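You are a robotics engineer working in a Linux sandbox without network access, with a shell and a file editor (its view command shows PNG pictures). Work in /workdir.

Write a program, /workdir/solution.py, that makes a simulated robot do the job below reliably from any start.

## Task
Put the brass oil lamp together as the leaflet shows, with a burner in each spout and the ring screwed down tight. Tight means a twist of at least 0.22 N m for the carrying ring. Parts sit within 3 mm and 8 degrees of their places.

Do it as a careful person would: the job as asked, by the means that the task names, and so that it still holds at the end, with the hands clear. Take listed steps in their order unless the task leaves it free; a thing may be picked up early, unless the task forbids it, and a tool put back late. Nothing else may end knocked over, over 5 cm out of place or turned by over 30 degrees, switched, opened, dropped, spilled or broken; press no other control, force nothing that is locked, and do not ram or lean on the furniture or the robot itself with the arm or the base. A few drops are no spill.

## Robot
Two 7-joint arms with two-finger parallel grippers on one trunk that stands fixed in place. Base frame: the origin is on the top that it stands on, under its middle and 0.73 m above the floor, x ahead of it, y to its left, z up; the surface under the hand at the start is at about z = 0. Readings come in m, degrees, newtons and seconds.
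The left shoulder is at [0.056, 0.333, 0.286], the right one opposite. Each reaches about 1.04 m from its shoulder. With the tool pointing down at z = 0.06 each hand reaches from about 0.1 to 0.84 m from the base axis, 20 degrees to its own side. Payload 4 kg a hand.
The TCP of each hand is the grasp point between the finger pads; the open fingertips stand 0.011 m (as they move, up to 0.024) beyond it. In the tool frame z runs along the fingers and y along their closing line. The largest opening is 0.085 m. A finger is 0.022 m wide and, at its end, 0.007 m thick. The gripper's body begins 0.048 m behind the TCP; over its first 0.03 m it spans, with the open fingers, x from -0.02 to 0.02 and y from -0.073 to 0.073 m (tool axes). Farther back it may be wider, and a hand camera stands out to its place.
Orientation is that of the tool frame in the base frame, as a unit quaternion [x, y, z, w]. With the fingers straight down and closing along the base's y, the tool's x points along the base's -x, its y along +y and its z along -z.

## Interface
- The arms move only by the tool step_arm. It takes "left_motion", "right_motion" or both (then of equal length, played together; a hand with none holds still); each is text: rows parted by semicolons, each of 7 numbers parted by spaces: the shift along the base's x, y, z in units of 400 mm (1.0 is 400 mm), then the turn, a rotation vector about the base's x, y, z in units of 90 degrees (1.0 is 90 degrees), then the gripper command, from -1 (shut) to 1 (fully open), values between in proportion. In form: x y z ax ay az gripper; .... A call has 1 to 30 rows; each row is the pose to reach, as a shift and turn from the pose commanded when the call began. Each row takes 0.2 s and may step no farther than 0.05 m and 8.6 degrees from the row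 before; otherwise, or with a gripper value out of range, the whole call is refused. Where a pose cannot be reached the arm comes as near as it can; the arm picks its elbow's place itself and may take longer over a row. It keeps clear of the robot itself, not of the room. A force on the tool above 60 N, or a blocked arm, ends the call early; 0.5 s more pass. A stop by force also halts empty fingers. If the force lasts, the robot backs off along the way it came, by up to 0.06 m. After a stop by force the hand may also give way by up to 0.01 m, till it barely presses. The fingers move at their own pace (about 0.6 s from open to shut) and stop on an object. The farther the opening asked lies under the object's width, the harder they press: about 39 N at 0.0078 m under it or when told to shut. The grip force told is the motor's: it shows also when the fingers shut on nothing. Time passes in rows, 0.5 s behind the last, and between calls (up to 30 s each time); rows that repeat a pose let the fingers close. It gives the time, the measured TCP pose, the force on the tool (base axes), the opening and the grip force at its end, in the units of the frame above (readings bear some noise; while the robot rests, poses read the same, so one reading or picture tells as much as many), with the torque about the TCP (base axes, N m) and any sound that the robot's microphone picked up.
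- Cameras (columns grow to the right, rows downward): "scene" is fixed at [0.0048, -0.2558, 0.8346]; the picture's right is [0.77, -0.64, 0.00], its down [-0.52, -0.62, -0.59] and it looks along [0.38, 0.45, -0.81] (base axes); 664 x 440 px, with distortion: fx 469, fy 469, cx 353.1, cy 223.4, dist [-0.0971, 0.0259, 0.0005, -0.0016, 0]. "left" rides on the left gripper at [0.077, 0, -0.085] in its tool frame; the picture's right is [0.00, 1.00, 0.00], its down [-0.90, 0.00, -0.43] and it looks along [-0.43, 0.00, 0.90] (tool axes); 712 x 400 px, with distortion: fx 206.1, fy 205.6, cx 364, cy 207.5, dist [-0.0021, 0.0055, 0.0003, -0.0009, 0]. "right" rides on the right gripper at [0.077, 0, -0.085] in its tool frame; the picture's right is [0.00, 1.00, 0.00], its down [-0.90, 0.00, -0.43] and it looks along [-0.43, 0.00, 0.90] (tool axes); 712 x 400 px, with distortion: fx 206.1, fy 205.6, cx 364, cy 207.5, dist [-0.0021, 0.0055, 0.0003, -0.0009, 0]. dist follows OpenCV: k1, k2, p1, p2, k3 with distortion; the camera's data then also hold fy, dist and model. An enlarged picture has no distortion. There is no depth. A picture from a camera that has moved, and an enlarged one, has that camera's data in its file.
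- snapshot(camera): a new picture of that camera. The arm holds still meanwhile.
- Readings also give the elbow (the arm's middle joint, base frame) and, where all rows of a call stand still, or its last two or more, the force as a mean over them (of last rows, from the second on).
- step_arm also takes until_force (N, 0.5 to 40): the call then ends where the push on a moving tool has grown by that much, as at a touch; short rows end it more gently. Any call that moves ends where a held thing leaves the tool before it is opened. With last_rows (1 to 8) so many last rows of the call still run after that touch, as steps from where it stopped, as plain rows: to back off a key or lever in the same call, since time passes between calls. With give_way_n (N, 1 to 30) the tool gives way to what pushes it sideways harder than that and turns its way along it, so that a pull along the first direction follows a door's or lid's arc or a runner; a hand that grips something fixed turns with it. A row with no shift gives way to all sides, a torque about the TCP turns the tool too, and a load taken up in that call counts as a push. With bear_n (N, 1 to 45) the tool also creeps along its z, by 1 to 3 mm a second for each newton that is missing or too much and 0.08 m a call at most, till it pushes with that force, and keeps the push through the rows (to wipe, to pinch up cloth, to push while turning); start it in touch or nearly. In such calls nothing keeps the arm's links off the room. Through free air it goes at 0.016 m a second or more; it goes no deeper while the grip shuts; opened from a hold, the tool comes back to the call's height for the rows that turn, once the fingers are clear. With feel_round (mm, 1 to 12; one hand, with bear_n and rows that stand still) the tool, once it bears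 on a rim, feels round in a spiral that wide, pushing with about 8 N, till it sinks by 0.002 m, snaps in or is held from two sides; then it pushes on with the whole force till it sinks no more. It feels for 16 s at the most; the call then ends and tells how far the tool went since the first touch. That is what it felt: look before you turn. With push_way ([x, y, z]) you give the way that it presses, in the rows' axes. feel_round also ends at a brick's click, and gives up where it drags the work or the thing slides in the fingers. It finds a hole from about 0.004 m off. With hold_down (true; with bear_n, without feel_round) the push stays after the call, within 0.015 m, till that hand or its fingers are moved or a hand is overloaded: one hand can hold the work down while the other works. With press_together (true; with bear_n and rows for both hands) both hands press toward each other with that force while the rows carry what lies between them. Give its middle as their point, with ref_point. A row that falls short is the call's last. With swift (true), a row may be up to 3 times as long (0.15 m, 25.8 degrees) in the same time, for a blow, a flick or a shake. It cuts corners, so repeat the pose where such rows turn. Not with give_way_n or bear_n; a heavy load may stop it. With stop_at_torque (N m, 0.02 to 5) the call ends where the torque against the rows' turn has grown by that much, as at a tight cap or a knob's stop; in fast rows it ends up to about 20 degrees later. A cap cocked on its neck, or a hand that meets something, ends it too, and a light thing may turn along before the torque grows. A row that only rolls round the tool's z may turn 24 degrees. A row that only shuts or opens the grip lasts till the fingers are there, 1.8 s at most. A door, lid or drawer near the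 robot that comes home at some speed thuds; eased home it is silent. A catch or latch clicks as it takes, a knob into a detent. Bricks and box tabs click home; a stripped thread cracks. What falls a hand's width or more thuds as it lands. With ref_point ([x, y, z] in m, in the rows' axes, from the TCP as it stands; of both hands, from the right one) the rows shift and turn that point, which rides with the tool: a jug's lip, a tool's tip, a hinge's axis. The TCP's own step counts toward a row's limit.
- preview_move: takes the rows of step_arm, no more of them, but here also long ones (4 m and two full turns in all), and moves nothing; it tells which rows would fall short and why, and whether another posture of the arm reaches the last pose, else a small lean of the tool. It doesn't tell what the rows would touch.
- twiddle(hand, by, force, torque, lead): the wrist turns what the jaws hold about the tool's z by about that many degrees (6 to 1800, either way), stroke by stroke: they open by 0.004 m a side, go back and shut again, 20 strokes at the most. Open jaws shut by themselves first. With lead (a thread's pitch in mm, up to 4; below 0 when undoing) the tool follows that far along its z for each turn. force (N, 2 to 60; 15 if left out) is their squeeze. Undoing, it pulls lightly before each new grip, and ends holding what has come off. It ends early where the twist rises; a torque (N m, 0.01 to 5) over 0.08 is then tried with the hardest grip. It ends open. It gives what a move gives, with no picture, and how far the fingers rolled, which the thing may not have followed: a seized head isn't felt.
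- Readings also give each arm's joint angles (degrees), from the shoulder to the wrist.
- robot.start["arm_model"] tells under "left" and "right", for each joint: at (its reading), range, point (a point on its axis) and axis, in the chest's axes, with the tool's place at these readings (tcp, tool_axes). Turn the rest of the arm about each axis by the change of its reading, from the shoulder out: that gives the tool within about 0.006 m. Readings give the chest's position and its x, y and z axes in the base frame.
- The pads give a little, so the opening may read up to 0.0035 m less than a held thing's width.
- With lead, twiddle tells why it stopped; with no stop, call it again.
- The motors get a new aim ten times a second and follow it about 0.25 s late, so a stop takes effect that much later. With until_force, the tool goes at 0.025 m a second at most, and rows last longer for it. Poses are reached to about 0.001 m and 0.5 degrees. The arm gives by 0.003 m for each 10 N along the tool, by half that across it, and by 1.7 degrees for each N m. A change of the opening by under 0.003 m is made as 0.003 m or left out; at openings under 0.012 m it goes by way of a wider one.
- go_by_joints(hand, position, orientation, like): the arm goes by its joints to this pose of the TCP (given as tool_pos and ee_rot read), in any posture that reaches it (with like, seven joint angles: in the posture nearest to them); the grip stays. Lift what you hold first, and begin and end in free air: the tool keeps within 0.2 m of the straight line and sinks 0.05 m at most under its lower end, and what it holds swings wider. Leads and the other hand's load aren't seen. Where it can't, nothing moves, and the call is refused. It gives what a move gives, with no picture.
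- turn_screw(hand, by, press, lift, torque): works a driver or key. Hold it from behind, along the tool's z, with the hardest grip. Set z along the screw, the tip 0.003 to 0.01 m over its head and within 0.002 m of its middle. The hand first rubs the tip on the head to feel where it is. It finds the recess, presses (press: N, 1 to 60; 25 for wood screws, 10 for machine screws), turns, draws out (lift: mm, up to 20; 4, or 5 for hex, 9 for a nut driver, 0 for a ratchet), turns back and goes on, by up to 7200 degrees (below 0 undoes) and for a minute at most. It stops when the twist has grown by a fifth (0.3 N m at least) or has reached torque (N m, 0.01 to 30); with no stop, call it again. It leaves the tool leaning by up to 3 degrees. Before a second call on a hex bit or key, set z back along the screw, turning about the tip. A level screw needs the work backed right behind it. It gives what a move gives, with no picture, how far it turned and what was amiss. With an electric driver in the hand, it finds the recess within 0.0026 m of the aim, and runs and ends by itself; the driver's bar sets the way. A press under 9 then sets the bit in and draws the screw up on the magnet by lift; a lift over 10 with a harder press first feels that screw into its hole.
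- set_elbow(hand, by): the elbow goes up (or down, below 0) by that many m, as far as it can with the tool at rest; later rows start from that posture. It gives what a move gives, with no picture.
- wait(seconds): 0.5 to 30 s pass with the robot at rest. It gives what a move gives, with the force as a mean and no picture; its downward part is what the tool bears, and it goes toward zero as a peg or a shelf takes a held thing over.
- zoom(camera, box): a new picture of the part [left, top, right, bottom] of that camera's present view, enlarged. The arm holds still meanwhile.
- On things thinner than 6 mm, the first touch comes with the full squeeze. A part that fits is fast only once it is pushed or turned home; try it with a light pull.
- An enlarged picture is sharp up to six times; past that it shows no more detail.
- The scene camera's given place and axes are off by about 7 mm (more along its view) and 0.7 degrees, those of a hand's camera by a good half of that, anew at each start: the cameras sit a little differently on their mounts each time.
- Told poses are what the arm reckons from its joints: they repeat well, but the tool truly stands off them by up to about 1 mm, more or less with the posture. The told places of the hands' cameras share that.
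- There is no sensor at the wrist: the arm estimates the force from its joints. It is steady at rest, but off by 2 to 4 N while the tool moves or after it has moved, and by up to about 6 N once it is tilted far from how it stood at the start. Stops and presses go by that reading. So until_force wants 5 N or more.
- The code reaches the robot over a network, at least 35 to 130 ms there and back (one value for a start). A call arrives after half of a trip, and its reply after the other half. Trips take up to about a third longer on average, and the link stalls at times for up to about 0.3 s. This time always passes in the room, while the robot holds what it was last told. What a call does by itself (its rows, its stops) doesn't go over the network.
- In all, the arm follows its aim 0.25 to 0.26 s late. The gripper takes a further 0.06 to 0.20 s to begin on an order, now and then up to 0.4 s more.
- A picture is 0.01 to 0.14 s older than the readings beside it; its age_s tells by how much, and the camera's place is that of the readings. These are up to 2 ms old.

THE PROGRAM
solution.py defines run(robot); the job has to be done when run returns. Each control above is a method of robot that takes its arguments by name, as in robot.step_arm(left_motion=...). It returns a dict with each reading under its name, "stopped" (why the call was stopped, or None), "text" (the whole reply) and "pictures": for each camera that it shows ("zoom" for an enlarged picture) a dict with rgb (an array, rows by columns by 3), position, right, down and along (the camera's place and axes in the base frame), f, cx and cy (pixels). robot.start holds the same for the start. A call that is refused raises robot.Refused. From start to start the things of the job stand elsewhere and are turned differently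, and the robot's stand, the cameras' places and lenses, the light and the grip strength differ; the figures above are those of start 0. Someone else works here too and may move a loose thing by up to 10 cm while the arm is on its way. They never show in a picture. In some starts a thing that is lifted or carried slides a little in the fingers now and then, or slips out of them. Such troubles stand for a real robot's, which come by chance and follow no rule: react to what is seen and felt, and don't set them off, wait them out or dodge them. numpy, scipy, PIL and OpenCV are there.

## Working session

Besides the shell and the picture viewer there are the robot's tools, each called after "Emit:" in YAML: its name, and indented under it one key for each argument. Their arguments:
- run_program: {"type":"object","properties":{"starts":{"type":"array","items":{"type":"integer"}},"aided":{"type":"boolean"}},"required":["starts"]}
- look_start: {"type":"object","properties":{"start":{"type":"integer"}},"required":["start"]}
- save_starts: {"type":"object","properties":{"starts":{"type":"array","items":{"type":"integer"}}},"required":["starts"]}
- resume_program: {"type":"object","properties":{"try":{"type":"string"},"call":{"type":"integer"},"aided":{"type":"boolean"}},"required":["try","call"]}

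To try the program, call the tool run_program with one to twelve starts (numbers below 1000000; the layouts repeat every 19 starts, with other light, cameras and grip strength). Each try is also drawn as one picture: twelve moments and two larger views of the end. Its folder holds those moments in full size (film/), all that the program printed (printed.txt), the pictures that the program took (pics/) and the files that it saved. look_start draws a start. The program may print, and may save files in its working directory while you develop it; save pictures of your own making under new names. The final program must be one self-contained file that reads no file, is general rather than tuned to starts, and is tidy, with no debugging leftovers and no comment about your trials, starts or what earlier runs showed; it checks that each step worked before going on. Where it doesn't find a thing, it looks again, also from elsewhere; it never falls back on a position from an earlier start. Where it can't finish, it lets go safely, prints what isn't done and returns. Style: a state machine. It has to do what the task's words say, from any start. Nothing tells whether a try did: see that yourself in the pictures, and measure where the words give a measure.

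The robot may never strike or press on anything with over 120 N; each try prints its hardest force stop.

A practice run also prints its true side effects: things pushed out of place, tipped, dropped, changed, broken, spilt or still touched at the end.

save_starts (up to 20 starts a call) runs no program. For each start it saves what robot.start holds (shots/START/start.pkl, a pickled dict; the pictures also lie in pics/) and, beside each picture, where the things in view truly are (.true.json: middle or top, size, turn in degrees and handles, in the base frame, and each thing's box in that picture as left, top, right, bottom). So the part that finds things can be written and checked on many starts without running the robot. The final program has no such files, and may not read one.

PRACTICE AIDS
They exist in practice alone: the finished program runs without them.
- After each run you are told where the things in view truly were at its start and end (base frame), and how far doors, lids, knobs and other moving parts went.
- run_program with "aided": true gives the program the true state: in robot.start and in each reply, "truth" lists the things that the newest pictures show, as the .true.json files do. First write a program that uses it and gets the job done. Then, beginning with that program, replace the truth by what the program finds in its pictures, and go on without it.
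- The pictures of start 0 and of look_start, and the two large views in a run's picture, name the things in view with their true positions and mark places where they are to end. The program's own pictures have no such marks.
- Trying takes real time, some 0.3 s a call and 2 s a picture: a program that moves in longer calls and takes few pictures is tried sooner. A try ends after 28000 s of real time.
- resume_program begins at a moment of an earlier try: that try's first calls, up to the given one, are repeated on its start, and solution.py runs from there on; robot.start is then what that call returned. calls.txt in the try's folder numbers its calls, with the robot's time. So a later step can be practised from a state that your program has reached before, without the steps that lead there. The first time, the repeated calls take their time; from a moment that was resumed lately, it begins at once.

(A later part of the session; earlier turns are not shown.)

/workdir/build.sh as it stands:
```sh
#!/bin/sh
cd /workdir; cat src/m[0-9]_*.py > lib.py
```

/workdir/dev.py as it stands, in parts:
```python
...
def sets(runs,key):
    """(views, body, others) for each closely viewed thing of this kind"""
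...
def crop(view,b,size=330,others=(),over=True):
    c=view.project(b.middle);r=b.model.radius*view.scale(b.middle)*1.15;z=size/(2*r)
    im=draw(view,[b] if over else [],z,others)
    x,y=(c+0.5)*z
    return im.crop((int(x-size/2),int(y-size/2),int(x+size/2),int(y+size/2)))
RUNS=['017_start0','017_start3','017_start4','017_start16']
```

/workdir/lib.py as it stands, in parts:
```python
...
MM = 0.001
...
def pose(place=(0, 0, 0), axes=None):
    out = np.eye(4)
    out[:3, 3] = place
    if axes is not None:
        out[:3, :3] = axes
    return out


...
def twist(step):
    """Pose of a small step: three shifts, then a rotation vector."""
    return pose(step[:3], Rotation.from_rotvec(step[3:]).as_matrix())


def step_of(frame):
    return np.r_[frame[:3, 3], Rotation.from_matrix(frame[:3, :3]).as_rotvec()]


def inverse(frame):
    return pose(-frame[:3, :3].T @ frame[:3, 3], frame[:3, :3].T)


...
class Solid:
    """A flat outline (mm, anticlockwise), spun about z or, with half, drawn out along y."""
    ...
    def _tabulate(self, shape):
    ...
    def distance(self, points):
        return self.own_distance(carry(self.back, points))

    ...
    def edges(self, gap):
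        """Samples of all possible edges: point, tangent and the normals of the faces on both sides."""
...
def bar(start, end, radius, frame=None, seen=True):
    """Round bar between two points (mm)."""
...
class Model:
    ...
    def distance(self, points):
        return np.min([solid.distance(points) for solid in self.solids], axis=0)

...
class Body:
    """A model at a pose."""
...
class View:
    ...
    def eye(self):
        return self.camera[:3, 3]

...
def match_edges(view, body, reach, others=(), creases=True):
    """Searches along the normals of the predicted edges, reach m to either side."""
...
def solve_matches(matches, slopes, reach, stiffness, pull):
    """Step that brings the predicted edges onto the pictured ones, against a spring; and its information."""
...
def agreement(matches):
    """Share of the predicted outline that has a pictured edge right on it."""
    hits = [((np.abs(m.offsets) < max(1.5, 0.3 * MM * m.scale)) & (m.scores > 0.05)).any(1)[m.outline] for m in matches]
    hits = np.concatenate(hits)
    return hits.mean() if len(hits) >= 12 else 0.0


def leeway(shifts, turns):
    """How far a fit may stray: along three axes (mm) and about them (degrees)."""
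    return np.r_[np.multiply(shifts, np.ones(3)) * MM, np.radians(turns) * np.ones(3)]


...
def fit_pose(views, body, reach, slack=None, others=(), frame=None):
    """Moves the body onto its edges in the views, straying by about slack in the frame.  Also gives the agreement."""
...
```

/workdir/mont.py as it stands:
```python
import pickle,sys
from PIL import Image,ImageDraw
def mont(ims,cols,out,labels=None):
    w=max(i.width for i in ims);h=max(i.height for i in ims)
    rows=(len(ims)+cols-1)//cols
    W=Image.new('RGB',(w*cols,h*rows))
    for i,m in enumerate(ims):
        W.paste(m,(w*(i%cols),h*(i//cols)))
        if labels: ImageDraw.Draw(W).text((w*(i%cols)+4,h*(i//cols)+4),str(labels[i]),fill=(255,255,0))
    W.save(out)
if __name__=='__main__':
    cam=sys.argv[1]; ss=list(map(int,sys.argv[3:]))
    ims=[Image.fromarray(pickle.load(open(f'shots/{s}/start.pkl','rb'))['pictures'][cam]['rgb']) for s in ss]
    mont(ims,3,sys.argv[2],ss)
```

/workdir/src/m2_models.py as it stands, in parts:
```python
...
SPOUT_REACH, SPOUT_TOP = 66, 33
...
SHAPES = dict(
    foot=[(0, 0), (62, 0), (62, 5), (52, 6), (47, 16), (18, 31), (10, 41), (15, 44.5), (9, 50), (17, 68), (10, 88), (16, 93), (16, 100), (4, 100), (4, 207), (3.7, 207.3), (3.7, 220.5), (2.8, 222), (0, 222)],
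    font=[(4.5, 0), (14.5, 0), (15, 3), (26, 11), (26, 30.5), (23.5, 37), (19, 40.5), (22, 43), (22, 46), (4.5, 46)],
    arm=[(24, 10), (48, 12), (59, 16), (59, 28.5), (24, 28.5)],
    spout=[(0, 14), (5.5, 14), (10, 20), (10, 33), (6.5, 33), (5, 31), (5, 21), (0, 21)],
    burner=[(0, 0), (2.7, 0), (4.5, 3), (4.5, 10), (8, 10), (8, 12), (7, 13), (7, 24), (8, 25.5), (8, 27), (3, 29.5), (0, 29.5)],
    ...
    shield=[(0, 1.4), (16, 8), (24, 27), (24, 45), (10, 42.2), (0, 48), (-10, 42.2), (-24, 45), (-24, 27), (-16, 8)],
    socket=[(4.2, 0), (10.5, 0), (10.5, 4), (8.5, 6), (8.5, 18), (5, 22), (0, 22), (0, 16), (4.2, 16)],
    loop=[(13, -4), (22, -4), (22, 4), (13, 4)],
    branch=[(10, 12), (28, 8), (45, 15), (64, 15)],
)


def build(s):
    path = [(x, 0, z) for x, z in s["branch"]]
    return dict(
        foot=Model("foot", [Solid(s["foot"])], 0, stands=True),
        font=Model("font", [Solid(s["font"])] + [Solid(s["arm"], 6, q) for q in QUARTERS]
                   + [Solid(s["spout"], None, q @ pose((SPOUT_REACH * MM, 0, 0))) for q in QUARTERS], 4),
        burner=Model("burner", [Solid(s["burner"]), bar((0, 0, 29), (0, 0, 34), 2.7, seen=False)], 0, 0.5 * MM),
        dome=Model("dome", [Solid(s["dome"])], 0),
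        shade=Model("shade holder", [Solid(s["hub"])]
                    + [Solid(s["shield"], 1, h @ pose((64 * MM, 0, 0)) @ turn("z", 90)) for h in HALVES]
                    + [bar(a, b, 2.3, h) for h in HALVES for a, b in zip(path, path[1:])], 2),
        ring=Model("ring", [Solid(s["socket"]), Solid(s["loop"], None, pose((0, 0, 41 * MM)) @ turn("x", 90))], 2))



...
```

View /tmp/a.png

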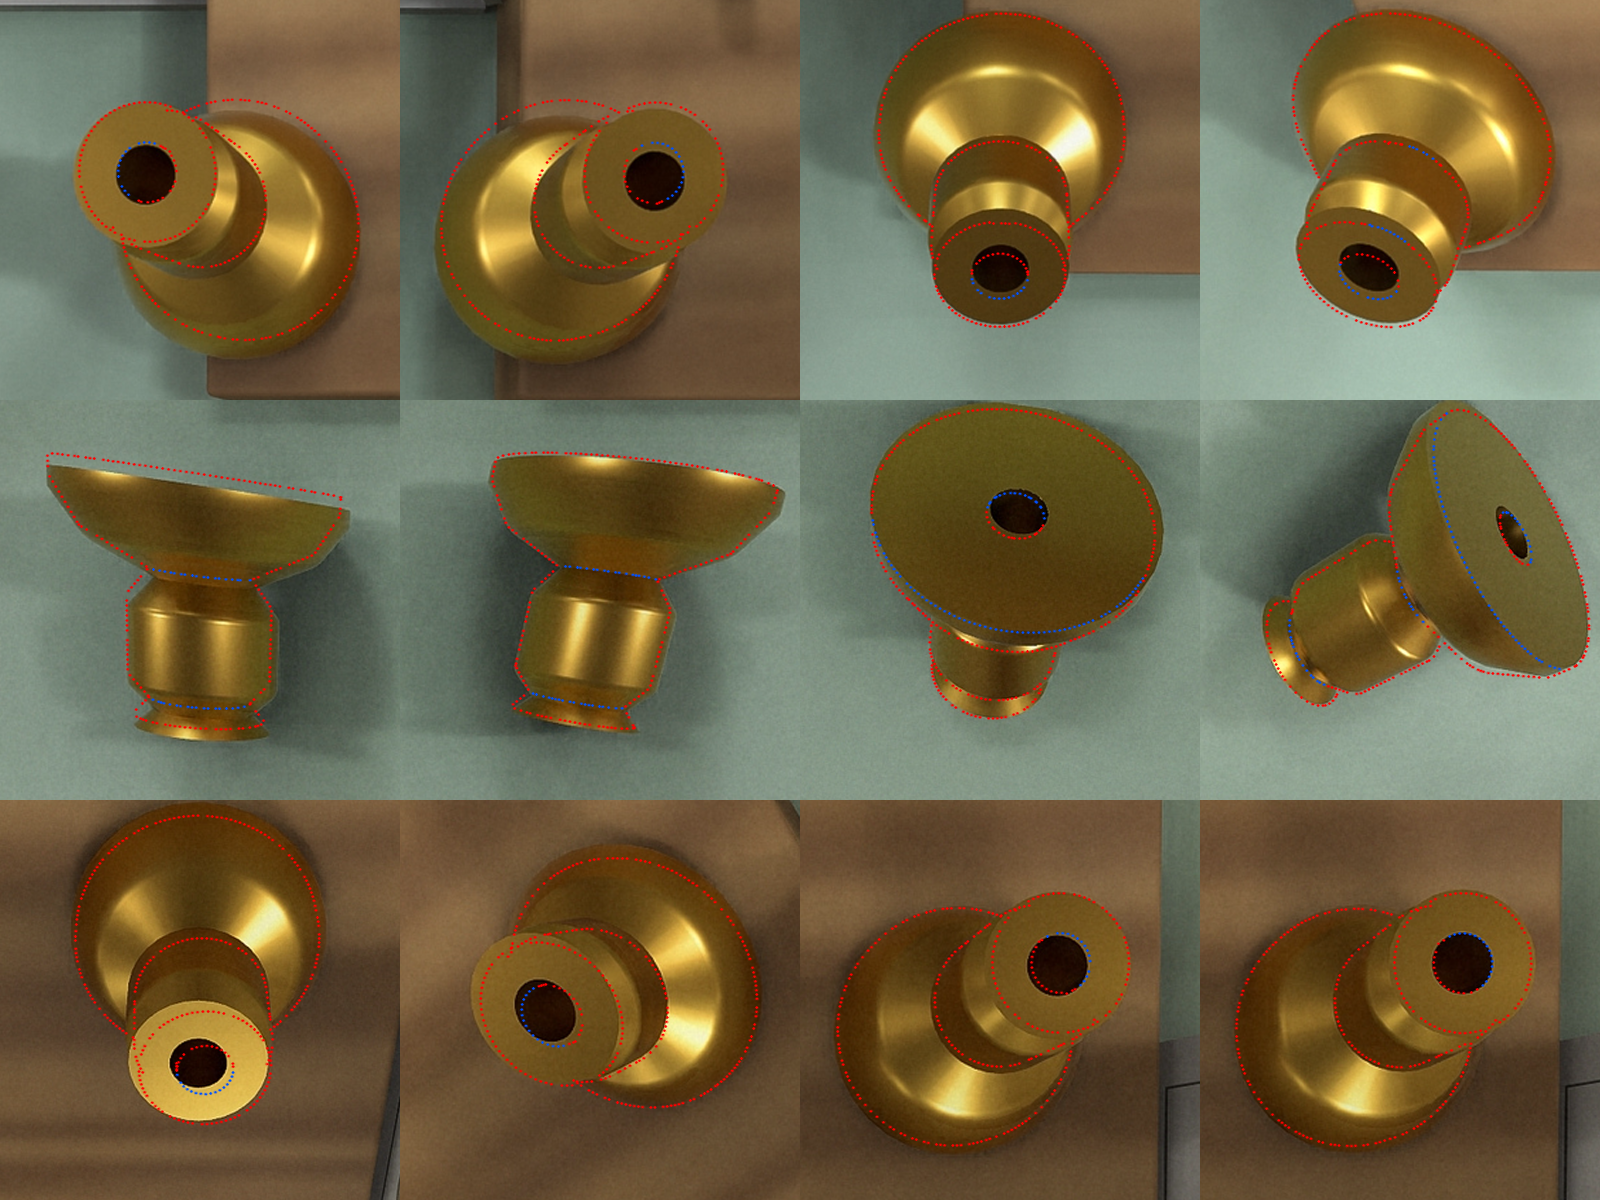

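```bash
cd /workdir && python3 - <<'E'
from dev import *
S=sets(RUNS,'ring');ims=[]
for vs,b,o,run,t in S:
    print(run,len(vs),t and t['centre'],b.middle*1e3)
    for v in vs[::2]+vs[-1:]:
        f,g=fit_pose([v],b,2*MM,leeway(2,0.5),o);ims.append(crop(v,f,400,o))
mont(ims,4,'/tmp/a.png')
S=sets(RUNS,'font');ims=[]
for vs,b,o,run,t in S[:2]:
    for v in vs[::2]:
        f,g=fit_pose([v],b,2*MM,leeway(2,0.5),o);ims.append(crop(v,f,660,o))
mont(ims,3,'/tmp/b.png')
E
```

```text
017_start0 6 [0.301, -0.157, 0.013] [ 300.94 -157.33   12.71]
017_start3 6 [0.283, -0.203, 0.017] [ 282.51 -202.7    17.2 ]
017_start4 6 [0.285, -0.178, 0.024] [ 284.04 -177.22   22.9 ]
017_start16 6 [0.265, -0.36, 0.047] [ 265.17 -360.12   49.99]
```

View /tmp/a.png

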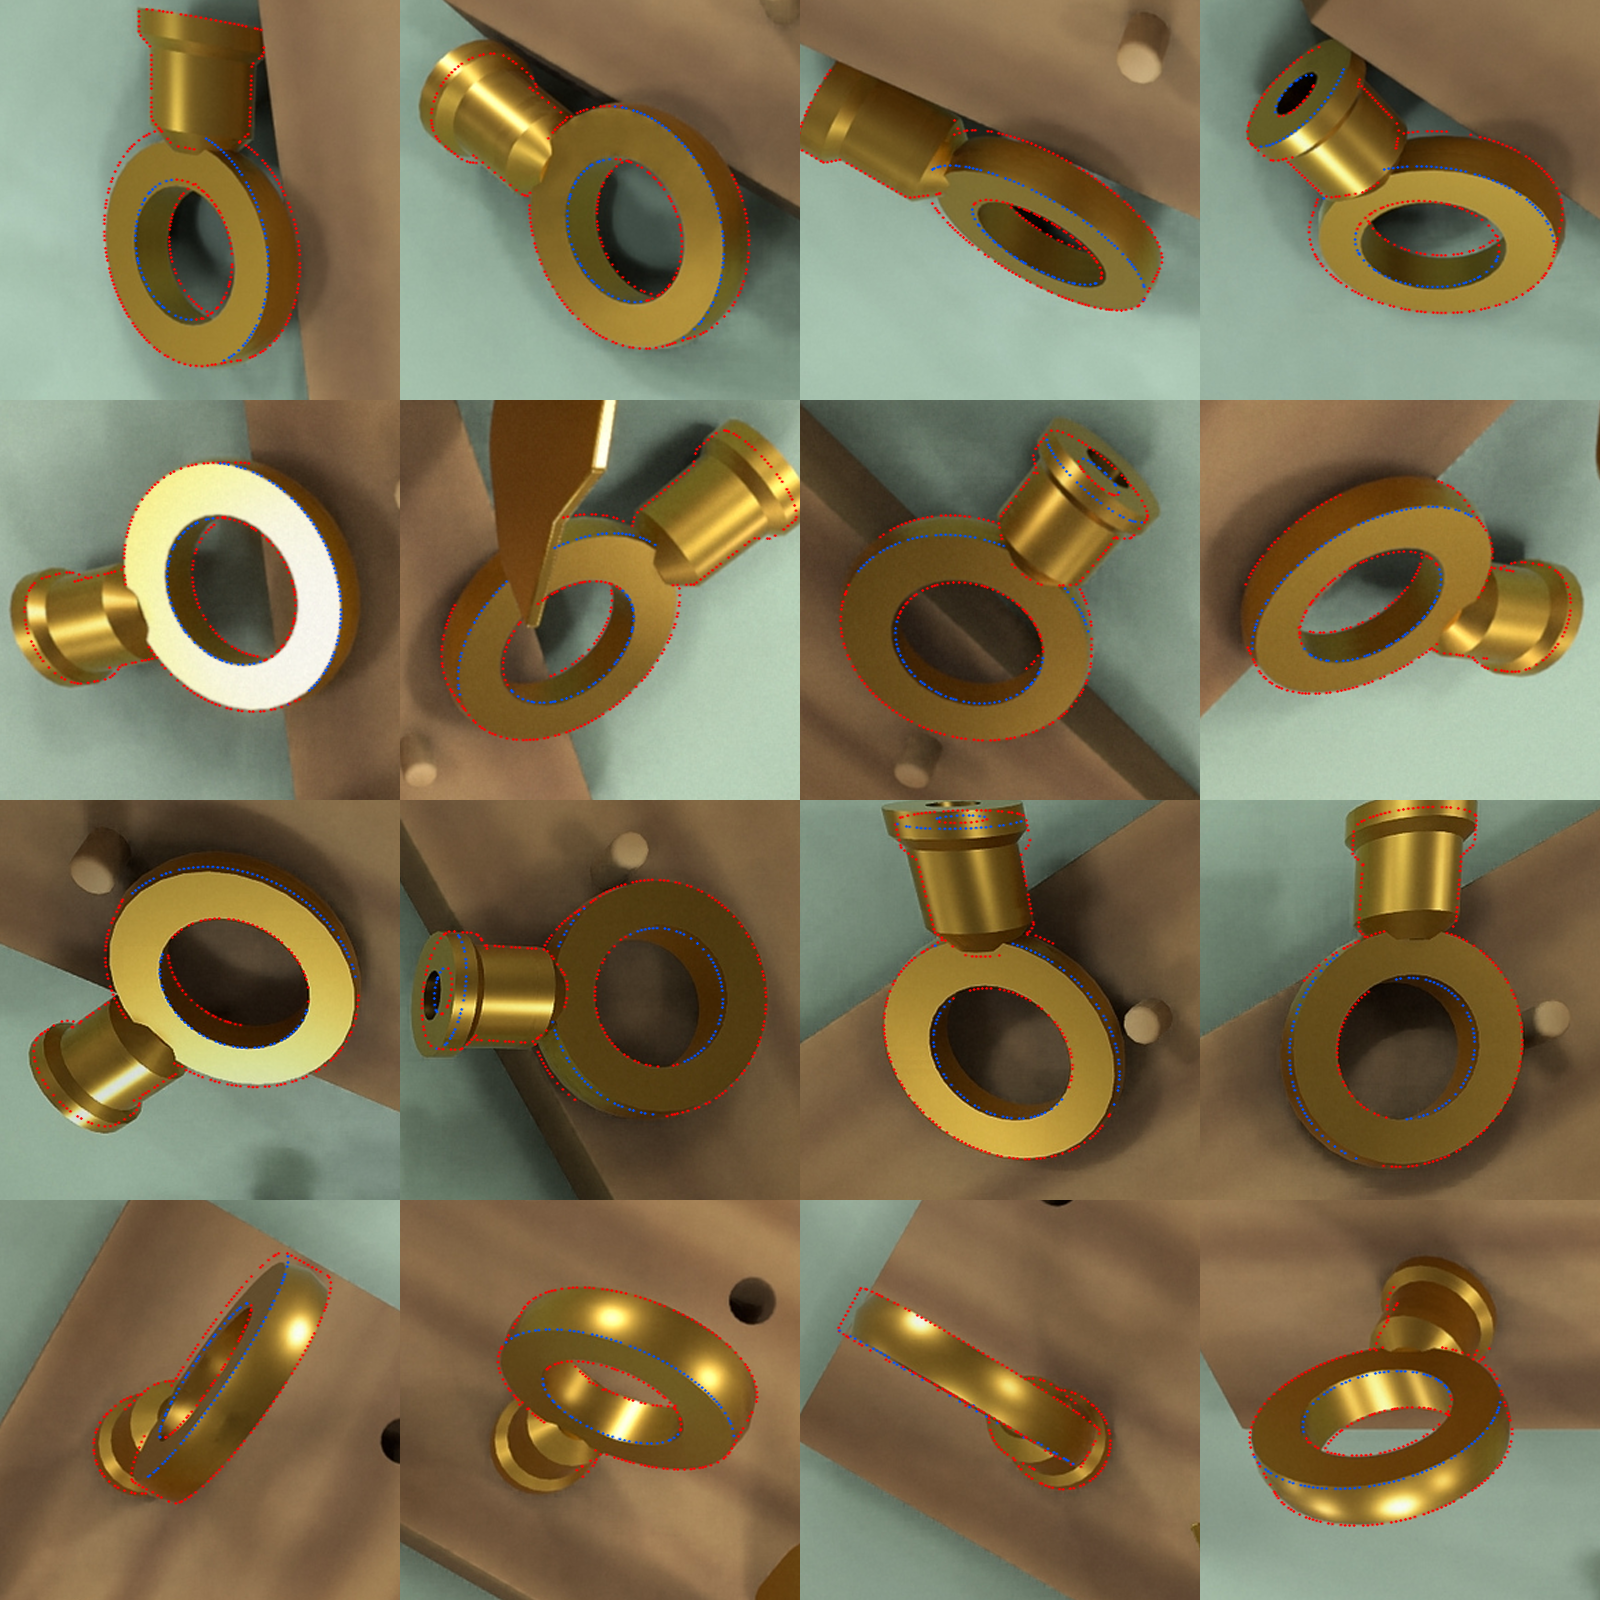

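View /tmp/b.png

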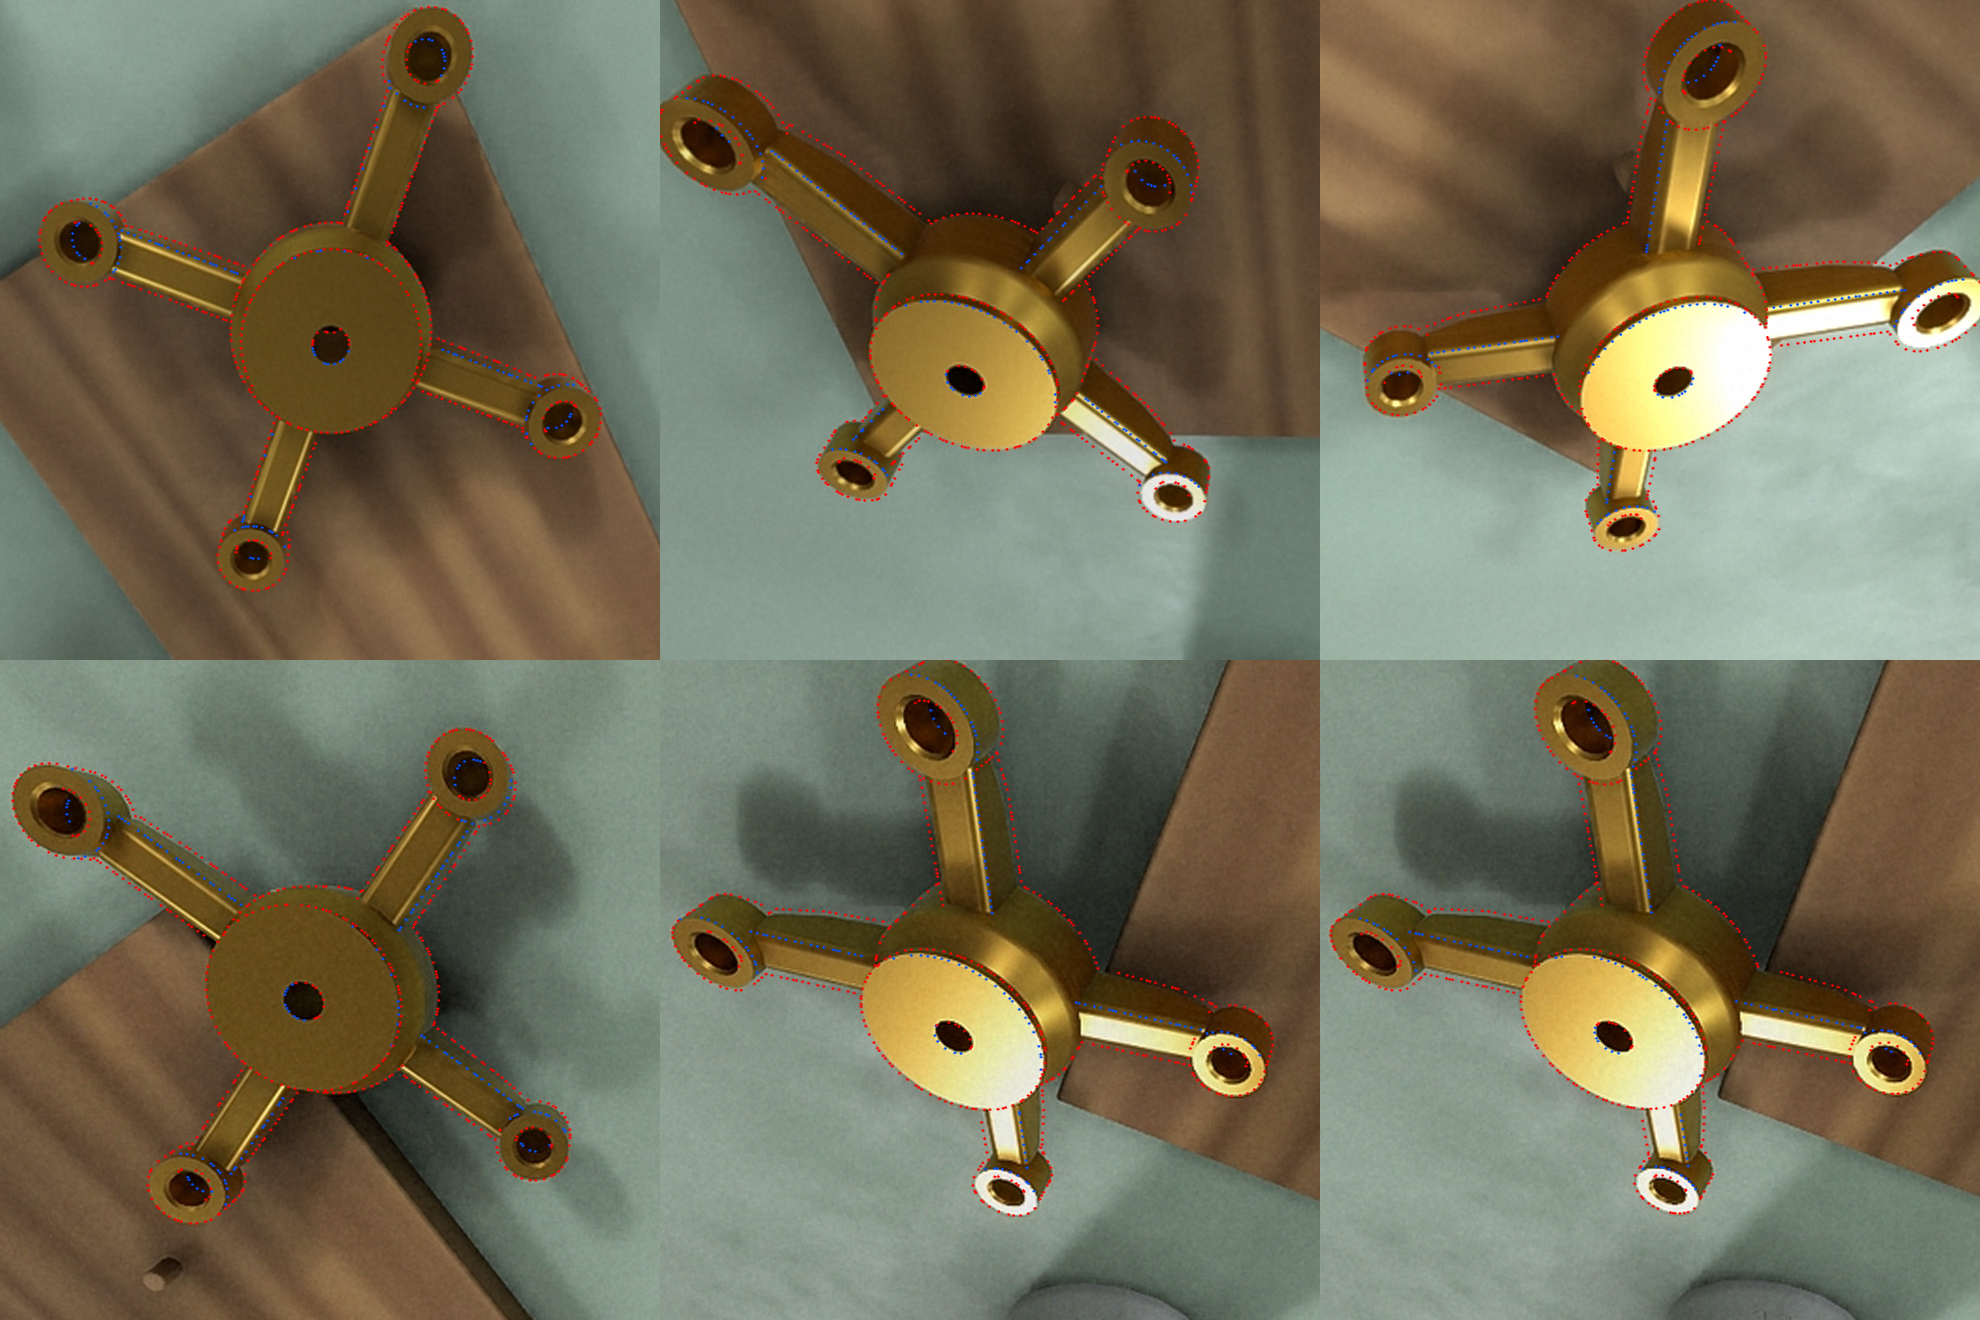

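```bash
cd /workdir && python3 - <<'E'
s=open('src/m2_models.py').read()
s=s.replace('''    branch=[(10, 12), (28, 8), (45, 15), (64, 15)],
''','''    branch=[(10, 12), (28, 8), (45, 15), (64, 15)],
    fontx=[(5, 66)], shadex=[(1, 64), (2.3, 0)], ringx=[(42, 0)],
''')
s=s.replace('Solid(s["arm"], 6, q)','Solid(s["arm"], s["fontx"][0][0], q)').replace('pose((SPOUT_REACH * MM, 0, 0))','pose((s["fontx"][0][1] * MM, 0, 0))')
s=s.replace('Solid(s["shield"], 1, h @ pose((64 * MM, 0, 0))','Solid(s["shield"], s["shadex"][0][0], h @ pose((s["shadex"][0][1] * MM, 0, 0))').replace('bar(a, b, 2.3, h)','bar(a, b, s["shadex"][1][0], h)')
s=s.replace('pose((0, 0, 41 * MM))','pose((0, 0, s["ringx"][0][0] * MM))')
s=s.replace('loop=[(13, -4), (22, -4), (22, 4), (13, 4)]','loop=[(12.5, -4), (21, -4), (21, 4), (12.5, 4)]').replace('(8.5, 18), (5, 22), (0, 22)','(8.5, 20), (5, 24), (0, 24)')
open('src/m2_models.py','w').write(s)
E
./build.sh
cat > shapefit.py <<'E'
from dev import *
import copy,sys,builtins
KEYS=dict(foot=['foot'],font=['font','arm','spout','fontx'],burner=['burner'],dome=['dome'],shade=['hub','shield','branch','shadex'],ring=['socket','loop','ringx'])
RealModel=lib.Model
def solids_of(sh,key):
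    tab=lib.Solid._tabulate;lib.Solid._tabulate=lambda s,shape:None;lib.Model=lambda name,solids,folds=1,gap=0.8*MM,**k:(name,solids,folds,gap,k)
    try: return lib.build(sh)[key]
    finally: lib.Solid._tabulate=tab;lib.Model=RealModel
def make(sh,key):
    name,solids,folds,gap,k=solids_of(sh,key)
    for s in solids: s.table=s._tabulate(np.ceil((s.outline.max(0)-s.outline.min(0))/s.cell).astype(int)+5)
    return RealModel(name,solids,folds,gap,**k)
def raw(sh,key,counts=None):
    rec=[];it=iter(counts or [])
    def r(x):
        v=next(it) if counts else builtins.round(x);rec.append(v);return v
    lib.round=r
    _,solids,_,gap,_=solids_of(sh,key)
    e=np.concatenate([s.edges(gap) for s in solids if s.seen])[:,0];del lib.round
    return e,rec
def shapefit(key,S,sh,fixed=lambda k,i,j,v:False,reaches=(1.6,1.2,0.9,0.7,0.5,0.5),ties=()):
    sh={k:np.array(v,float) for k,v in sh.items()}
    P=[[(k,i,j)] for k in KEYS[key] for i in range(len(sh[k])) for j in (0,1) if sh[k][i,j]!=0 and not fixed(k,i,j,sh[k][i,j])]
    # tie equal (abs) values of neighbouring vertices / mirror
    G=[]
    for (p,) in P:
        k,i,j=p
        for g in G:
            k2,i2,j2=g[-1];n=len(sh[k])
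            if k2==k and j2==j and abs(sh[k][i,j])==abs(sh[k][i2,j]) and not k.endswith('x') and (any((i-x[1])%n in(1,n-1) for x in g) or k in('shield','loop')): g.append(p);break
        else: G.append([p])
    sg={p:np.sign(sh[p[0]][p[1],p[2]]) for g in G for p in g}
    def moved(sh,d):
        o={k:v.copy() for k,v in sh.items()}
        for g,x in zip(G,d):
            for p in g: o[p[0]][p[1],p[2]]+=x*sg[p]
        return o
    tot=np.zeros(len(G));model=make(sh,key)
    items=[]
    for vs,b,o,*_ in S:
        for v in vs: items.append([v,fit_pose([v],Body(model,b.pose),3*MM,leeway(2.5,0.7),o)[0].pose,o,b])
    for reach in reaches:
        e0,counts=raw(sh,key);mask=model.distance(e0)>-0.3*MM;assert mask.sum()==len(model.edges)
        D=np.stack([(raw(moved(sh,np.eye(len(G))[n]*0.01),key,counts)[0]-e0)[mask]/(0.01*MM) for n in range(len(G))],-1)
        ms=[match_edges(v,Body(model,T),reach*MM,o,True) for v,T,o,b in items]
        n=len(G)+6*len(items);slopes=[];pull=np.zeros(n);st=np.zeros(n);st[:len(G)]=(0.25*MM)**-2;pull[:len(G)]=-st[:len(G)]*tot*MM*0.2
        for k,(m,it) in enumerate(zip(ms,items)):
            J=np.zeros((len(m.slopes),n))
            if len(J): J[:,:len(G)]=np.einsum('ni,nig->ng',m.slopes[:,:3],D[m.keep])
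            a=len(G)+6*k;J[:,a:a+6]=m.slopes;slopes.append(J)
            st[a:a+6]=leeway(1.5,1.0)**-2.;pull[a:a+6]=-st[a:a+6]*step_of(inverse(it[3].pose)@it[1])
        step,info=solve_matches(ms,slopes,reach*MM,np.diag(st),pull)
        d=step[:len(G)]/MM;tot+=d;sh=moved(sh,d);model=make(sh,key)
        for k,it in enumerate(items): it[1]=it[1]@twist(step[len(G)+6*k:][:6])
        for b in {id(it[3]):it[3] for it in items}.values():
            b.pose=b.pose@twist(np.mean([step_of(inverse(b.pose)@it[1]) for it in items if it[3] is b],0))
        print(key,reach,'%.3f'%agreement(ms),'%.2f'%np.abs(d).max(),flush=True)
    for k in KEYS[key]: print('    %s=%s,'%(k,[tuple(float(builtins.round(x,1)) for x in p) for p in sh[k]]))
    return sh,model,items
if __name__=='__main__':
    for key in sys.argv[1:]:
        top=dict(foot=222,font=46,dome=40).get(key)
        fixed=lambda k,i,j,v:(k==key and j==1 and v==top) or (k=='spout' and i>=6) or (k=='socket' and i>=6 and j==1) or (k=='foot' and v==62) or (k=='arm' and v==24)
        S=sets(RUNS,key)
        if key=='burner': S=S[::2]
        sh,model,items=shapefit(key,S,SHAPES,fixed)
        big=key in('font','shade','foot')
        pick=items[::max(1,len(items)//(6 if big else 12))][:6 if big else 12]
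        mont([crop(v,Body(model,T),600 if big else 400,o) for v,T,o,b in pick],3 if big else 4,f'/tmp/{key}.png')
E
(python3 shapefit.py ring dome burner > /tmp/f1.txt 2>&1 &  python3 shapefit.py font shade foot > /tmp/f2.txt 2>&1; wait); cat /tmp/f1.txt /tmp/f2.txt
```

```text
ring 1.6 0.802 0.65
ring 1.2 0.945 0.17
ring 0.9 0.946 0.03
ring 0.7 0.945 0.01
ring 0.5 0.945 0.01
ring 0.5 0.945 0.01
    socket=[(4.2, 0.0), (11.0, 0.0), (11.0, 4.1), (9.0, 6.0), (9.0, 19.2), (4.6, 23.4), (0.0, 24.0), (0.0, 16.0), (4.2, 16.0)],
    loop=[(13.0, -4.0), (21.1, -4.0), (21.1, 4.0), (13.0, 4.0)],
    ringx=[(42.3, 0.0)],
dome 1.6 0.847 1.25
dome 1.2 0.931 0.49
dome 0.9 0.943 0.12
dome 0.7 0.944 0.04
dome 0.5 0.944 0.07
dome 0.5 0.946 0.03
    dome=[(4.5, 0.0), (22.9, 0.0), (22.9, 1.3), (18.3, 9.6), (7.8, 15.0), (11.8, 20.1), (11.8, 32.9), (7.7, 37.0), (11.0, 40.0), (4.5, 40.0)],
burner 1.6 0.872 0.74
burner 1.2 0.908 0.30
burner 0.9 0.922 0.20
burner 0.7 0.937 0.23
burner 0.5 0.943 0.13
burner 0.5 0.949 0.03
    burner=[(0.0, 0.0), (2.7, 0.0), (4.5, 2.6), (4.5, 10.2), (8.0, 10.2), (8.0, 12.4), (6.9, 13.0), (6.9, 23.9), (8.0, 26.2), (8.0, 26.5), (2.6, 28.2), (0.0, 28.2)],
font 1.6 0.844 1.02
font 1.2 0.941 0.40
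font 0.9 0.943 0.26
font 0.7 0.945 0.18
font 0.5 0.948 0.12
font 0.5 0.951 0.08
    font=[(4.5, 0.0), (14.5, 0.0), (15.0, 3.0), (26.0, 12.7), (26.0, 31.4), (23.8, 37.1), (19.0, 40.5), (22.1, 42.8), (22.1, 46.0), (4.5, 46.0)],
    arm=[(24.0, 11.0), (47.5, 13.4), (59.0, 17.7), (59.0, 27.8), (24.0, 27.8)],
    spout=[(0.0, 14.9), (4.5, 14.9), (9.5, 20.5), (9.5, 33.7), (5.8, 33.7), (5.0, 31.2), (5.0, 21.0), (0.0, 21.0)],
    fontx=[(5.0, 66.7)],
shade 1.6 0.747 0.79
shade 1.2 0.809 1.17
shade 0.9 0.866 0.66
shade 0.7 0.874 0.27
shade 0.5 0.880 0.19
shade 0.5 0.878 0.07
    hub=[(4.4, 0.0), (12.9, 0.0), (12.9, 2.5), (11.8, 3.5), (11.8, 18.6), (13.0, 19.9), (13.0, 24.0), (4.4, 24.0)],
    shield=[(0.0, 1.0), (15.9, 8.2), (23.8, 27.1), (23.8, 44.9), (9.8, 41.9), (0.0, 47.7), (-9.8, 41.9), (-23.8, 44.9), (-23.8, 27.1), (-15.9, 8.2)],
    branch=[(10.0, 12.0), (29.6, 7.0), (46.2, 17.6), (64.0, 17.6)],
    shadex=[(0.8, 63.2), (2.5, 0.0)],
foot 1.6 0.974 0.22
foot 1.2 0.974 0.12
foot 0.9 0.974 0.09
foot 0.7 0.974 0.06
foot 0.5 0.973 0.03
foot 0.5 0.972 0.02
    foot=[(0.0, 0.0), (62.0, 0.0), (62.0, 5.0), (51.8, 5.9), (47.0, 16.0), (18.0, 31.0), (10.0, 41.0), (14.9, 44.6), (9.0, 50.0), (17.2, 67.8), (10.0, 88.0), (16.0, 93.2), (16.0, 99.9), (3.9, 99.9), (3.9, 207.0), (3.8, 207.3), (3.8, 220.5), (3.3, 222.0), (0.0, 222.0)],
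```

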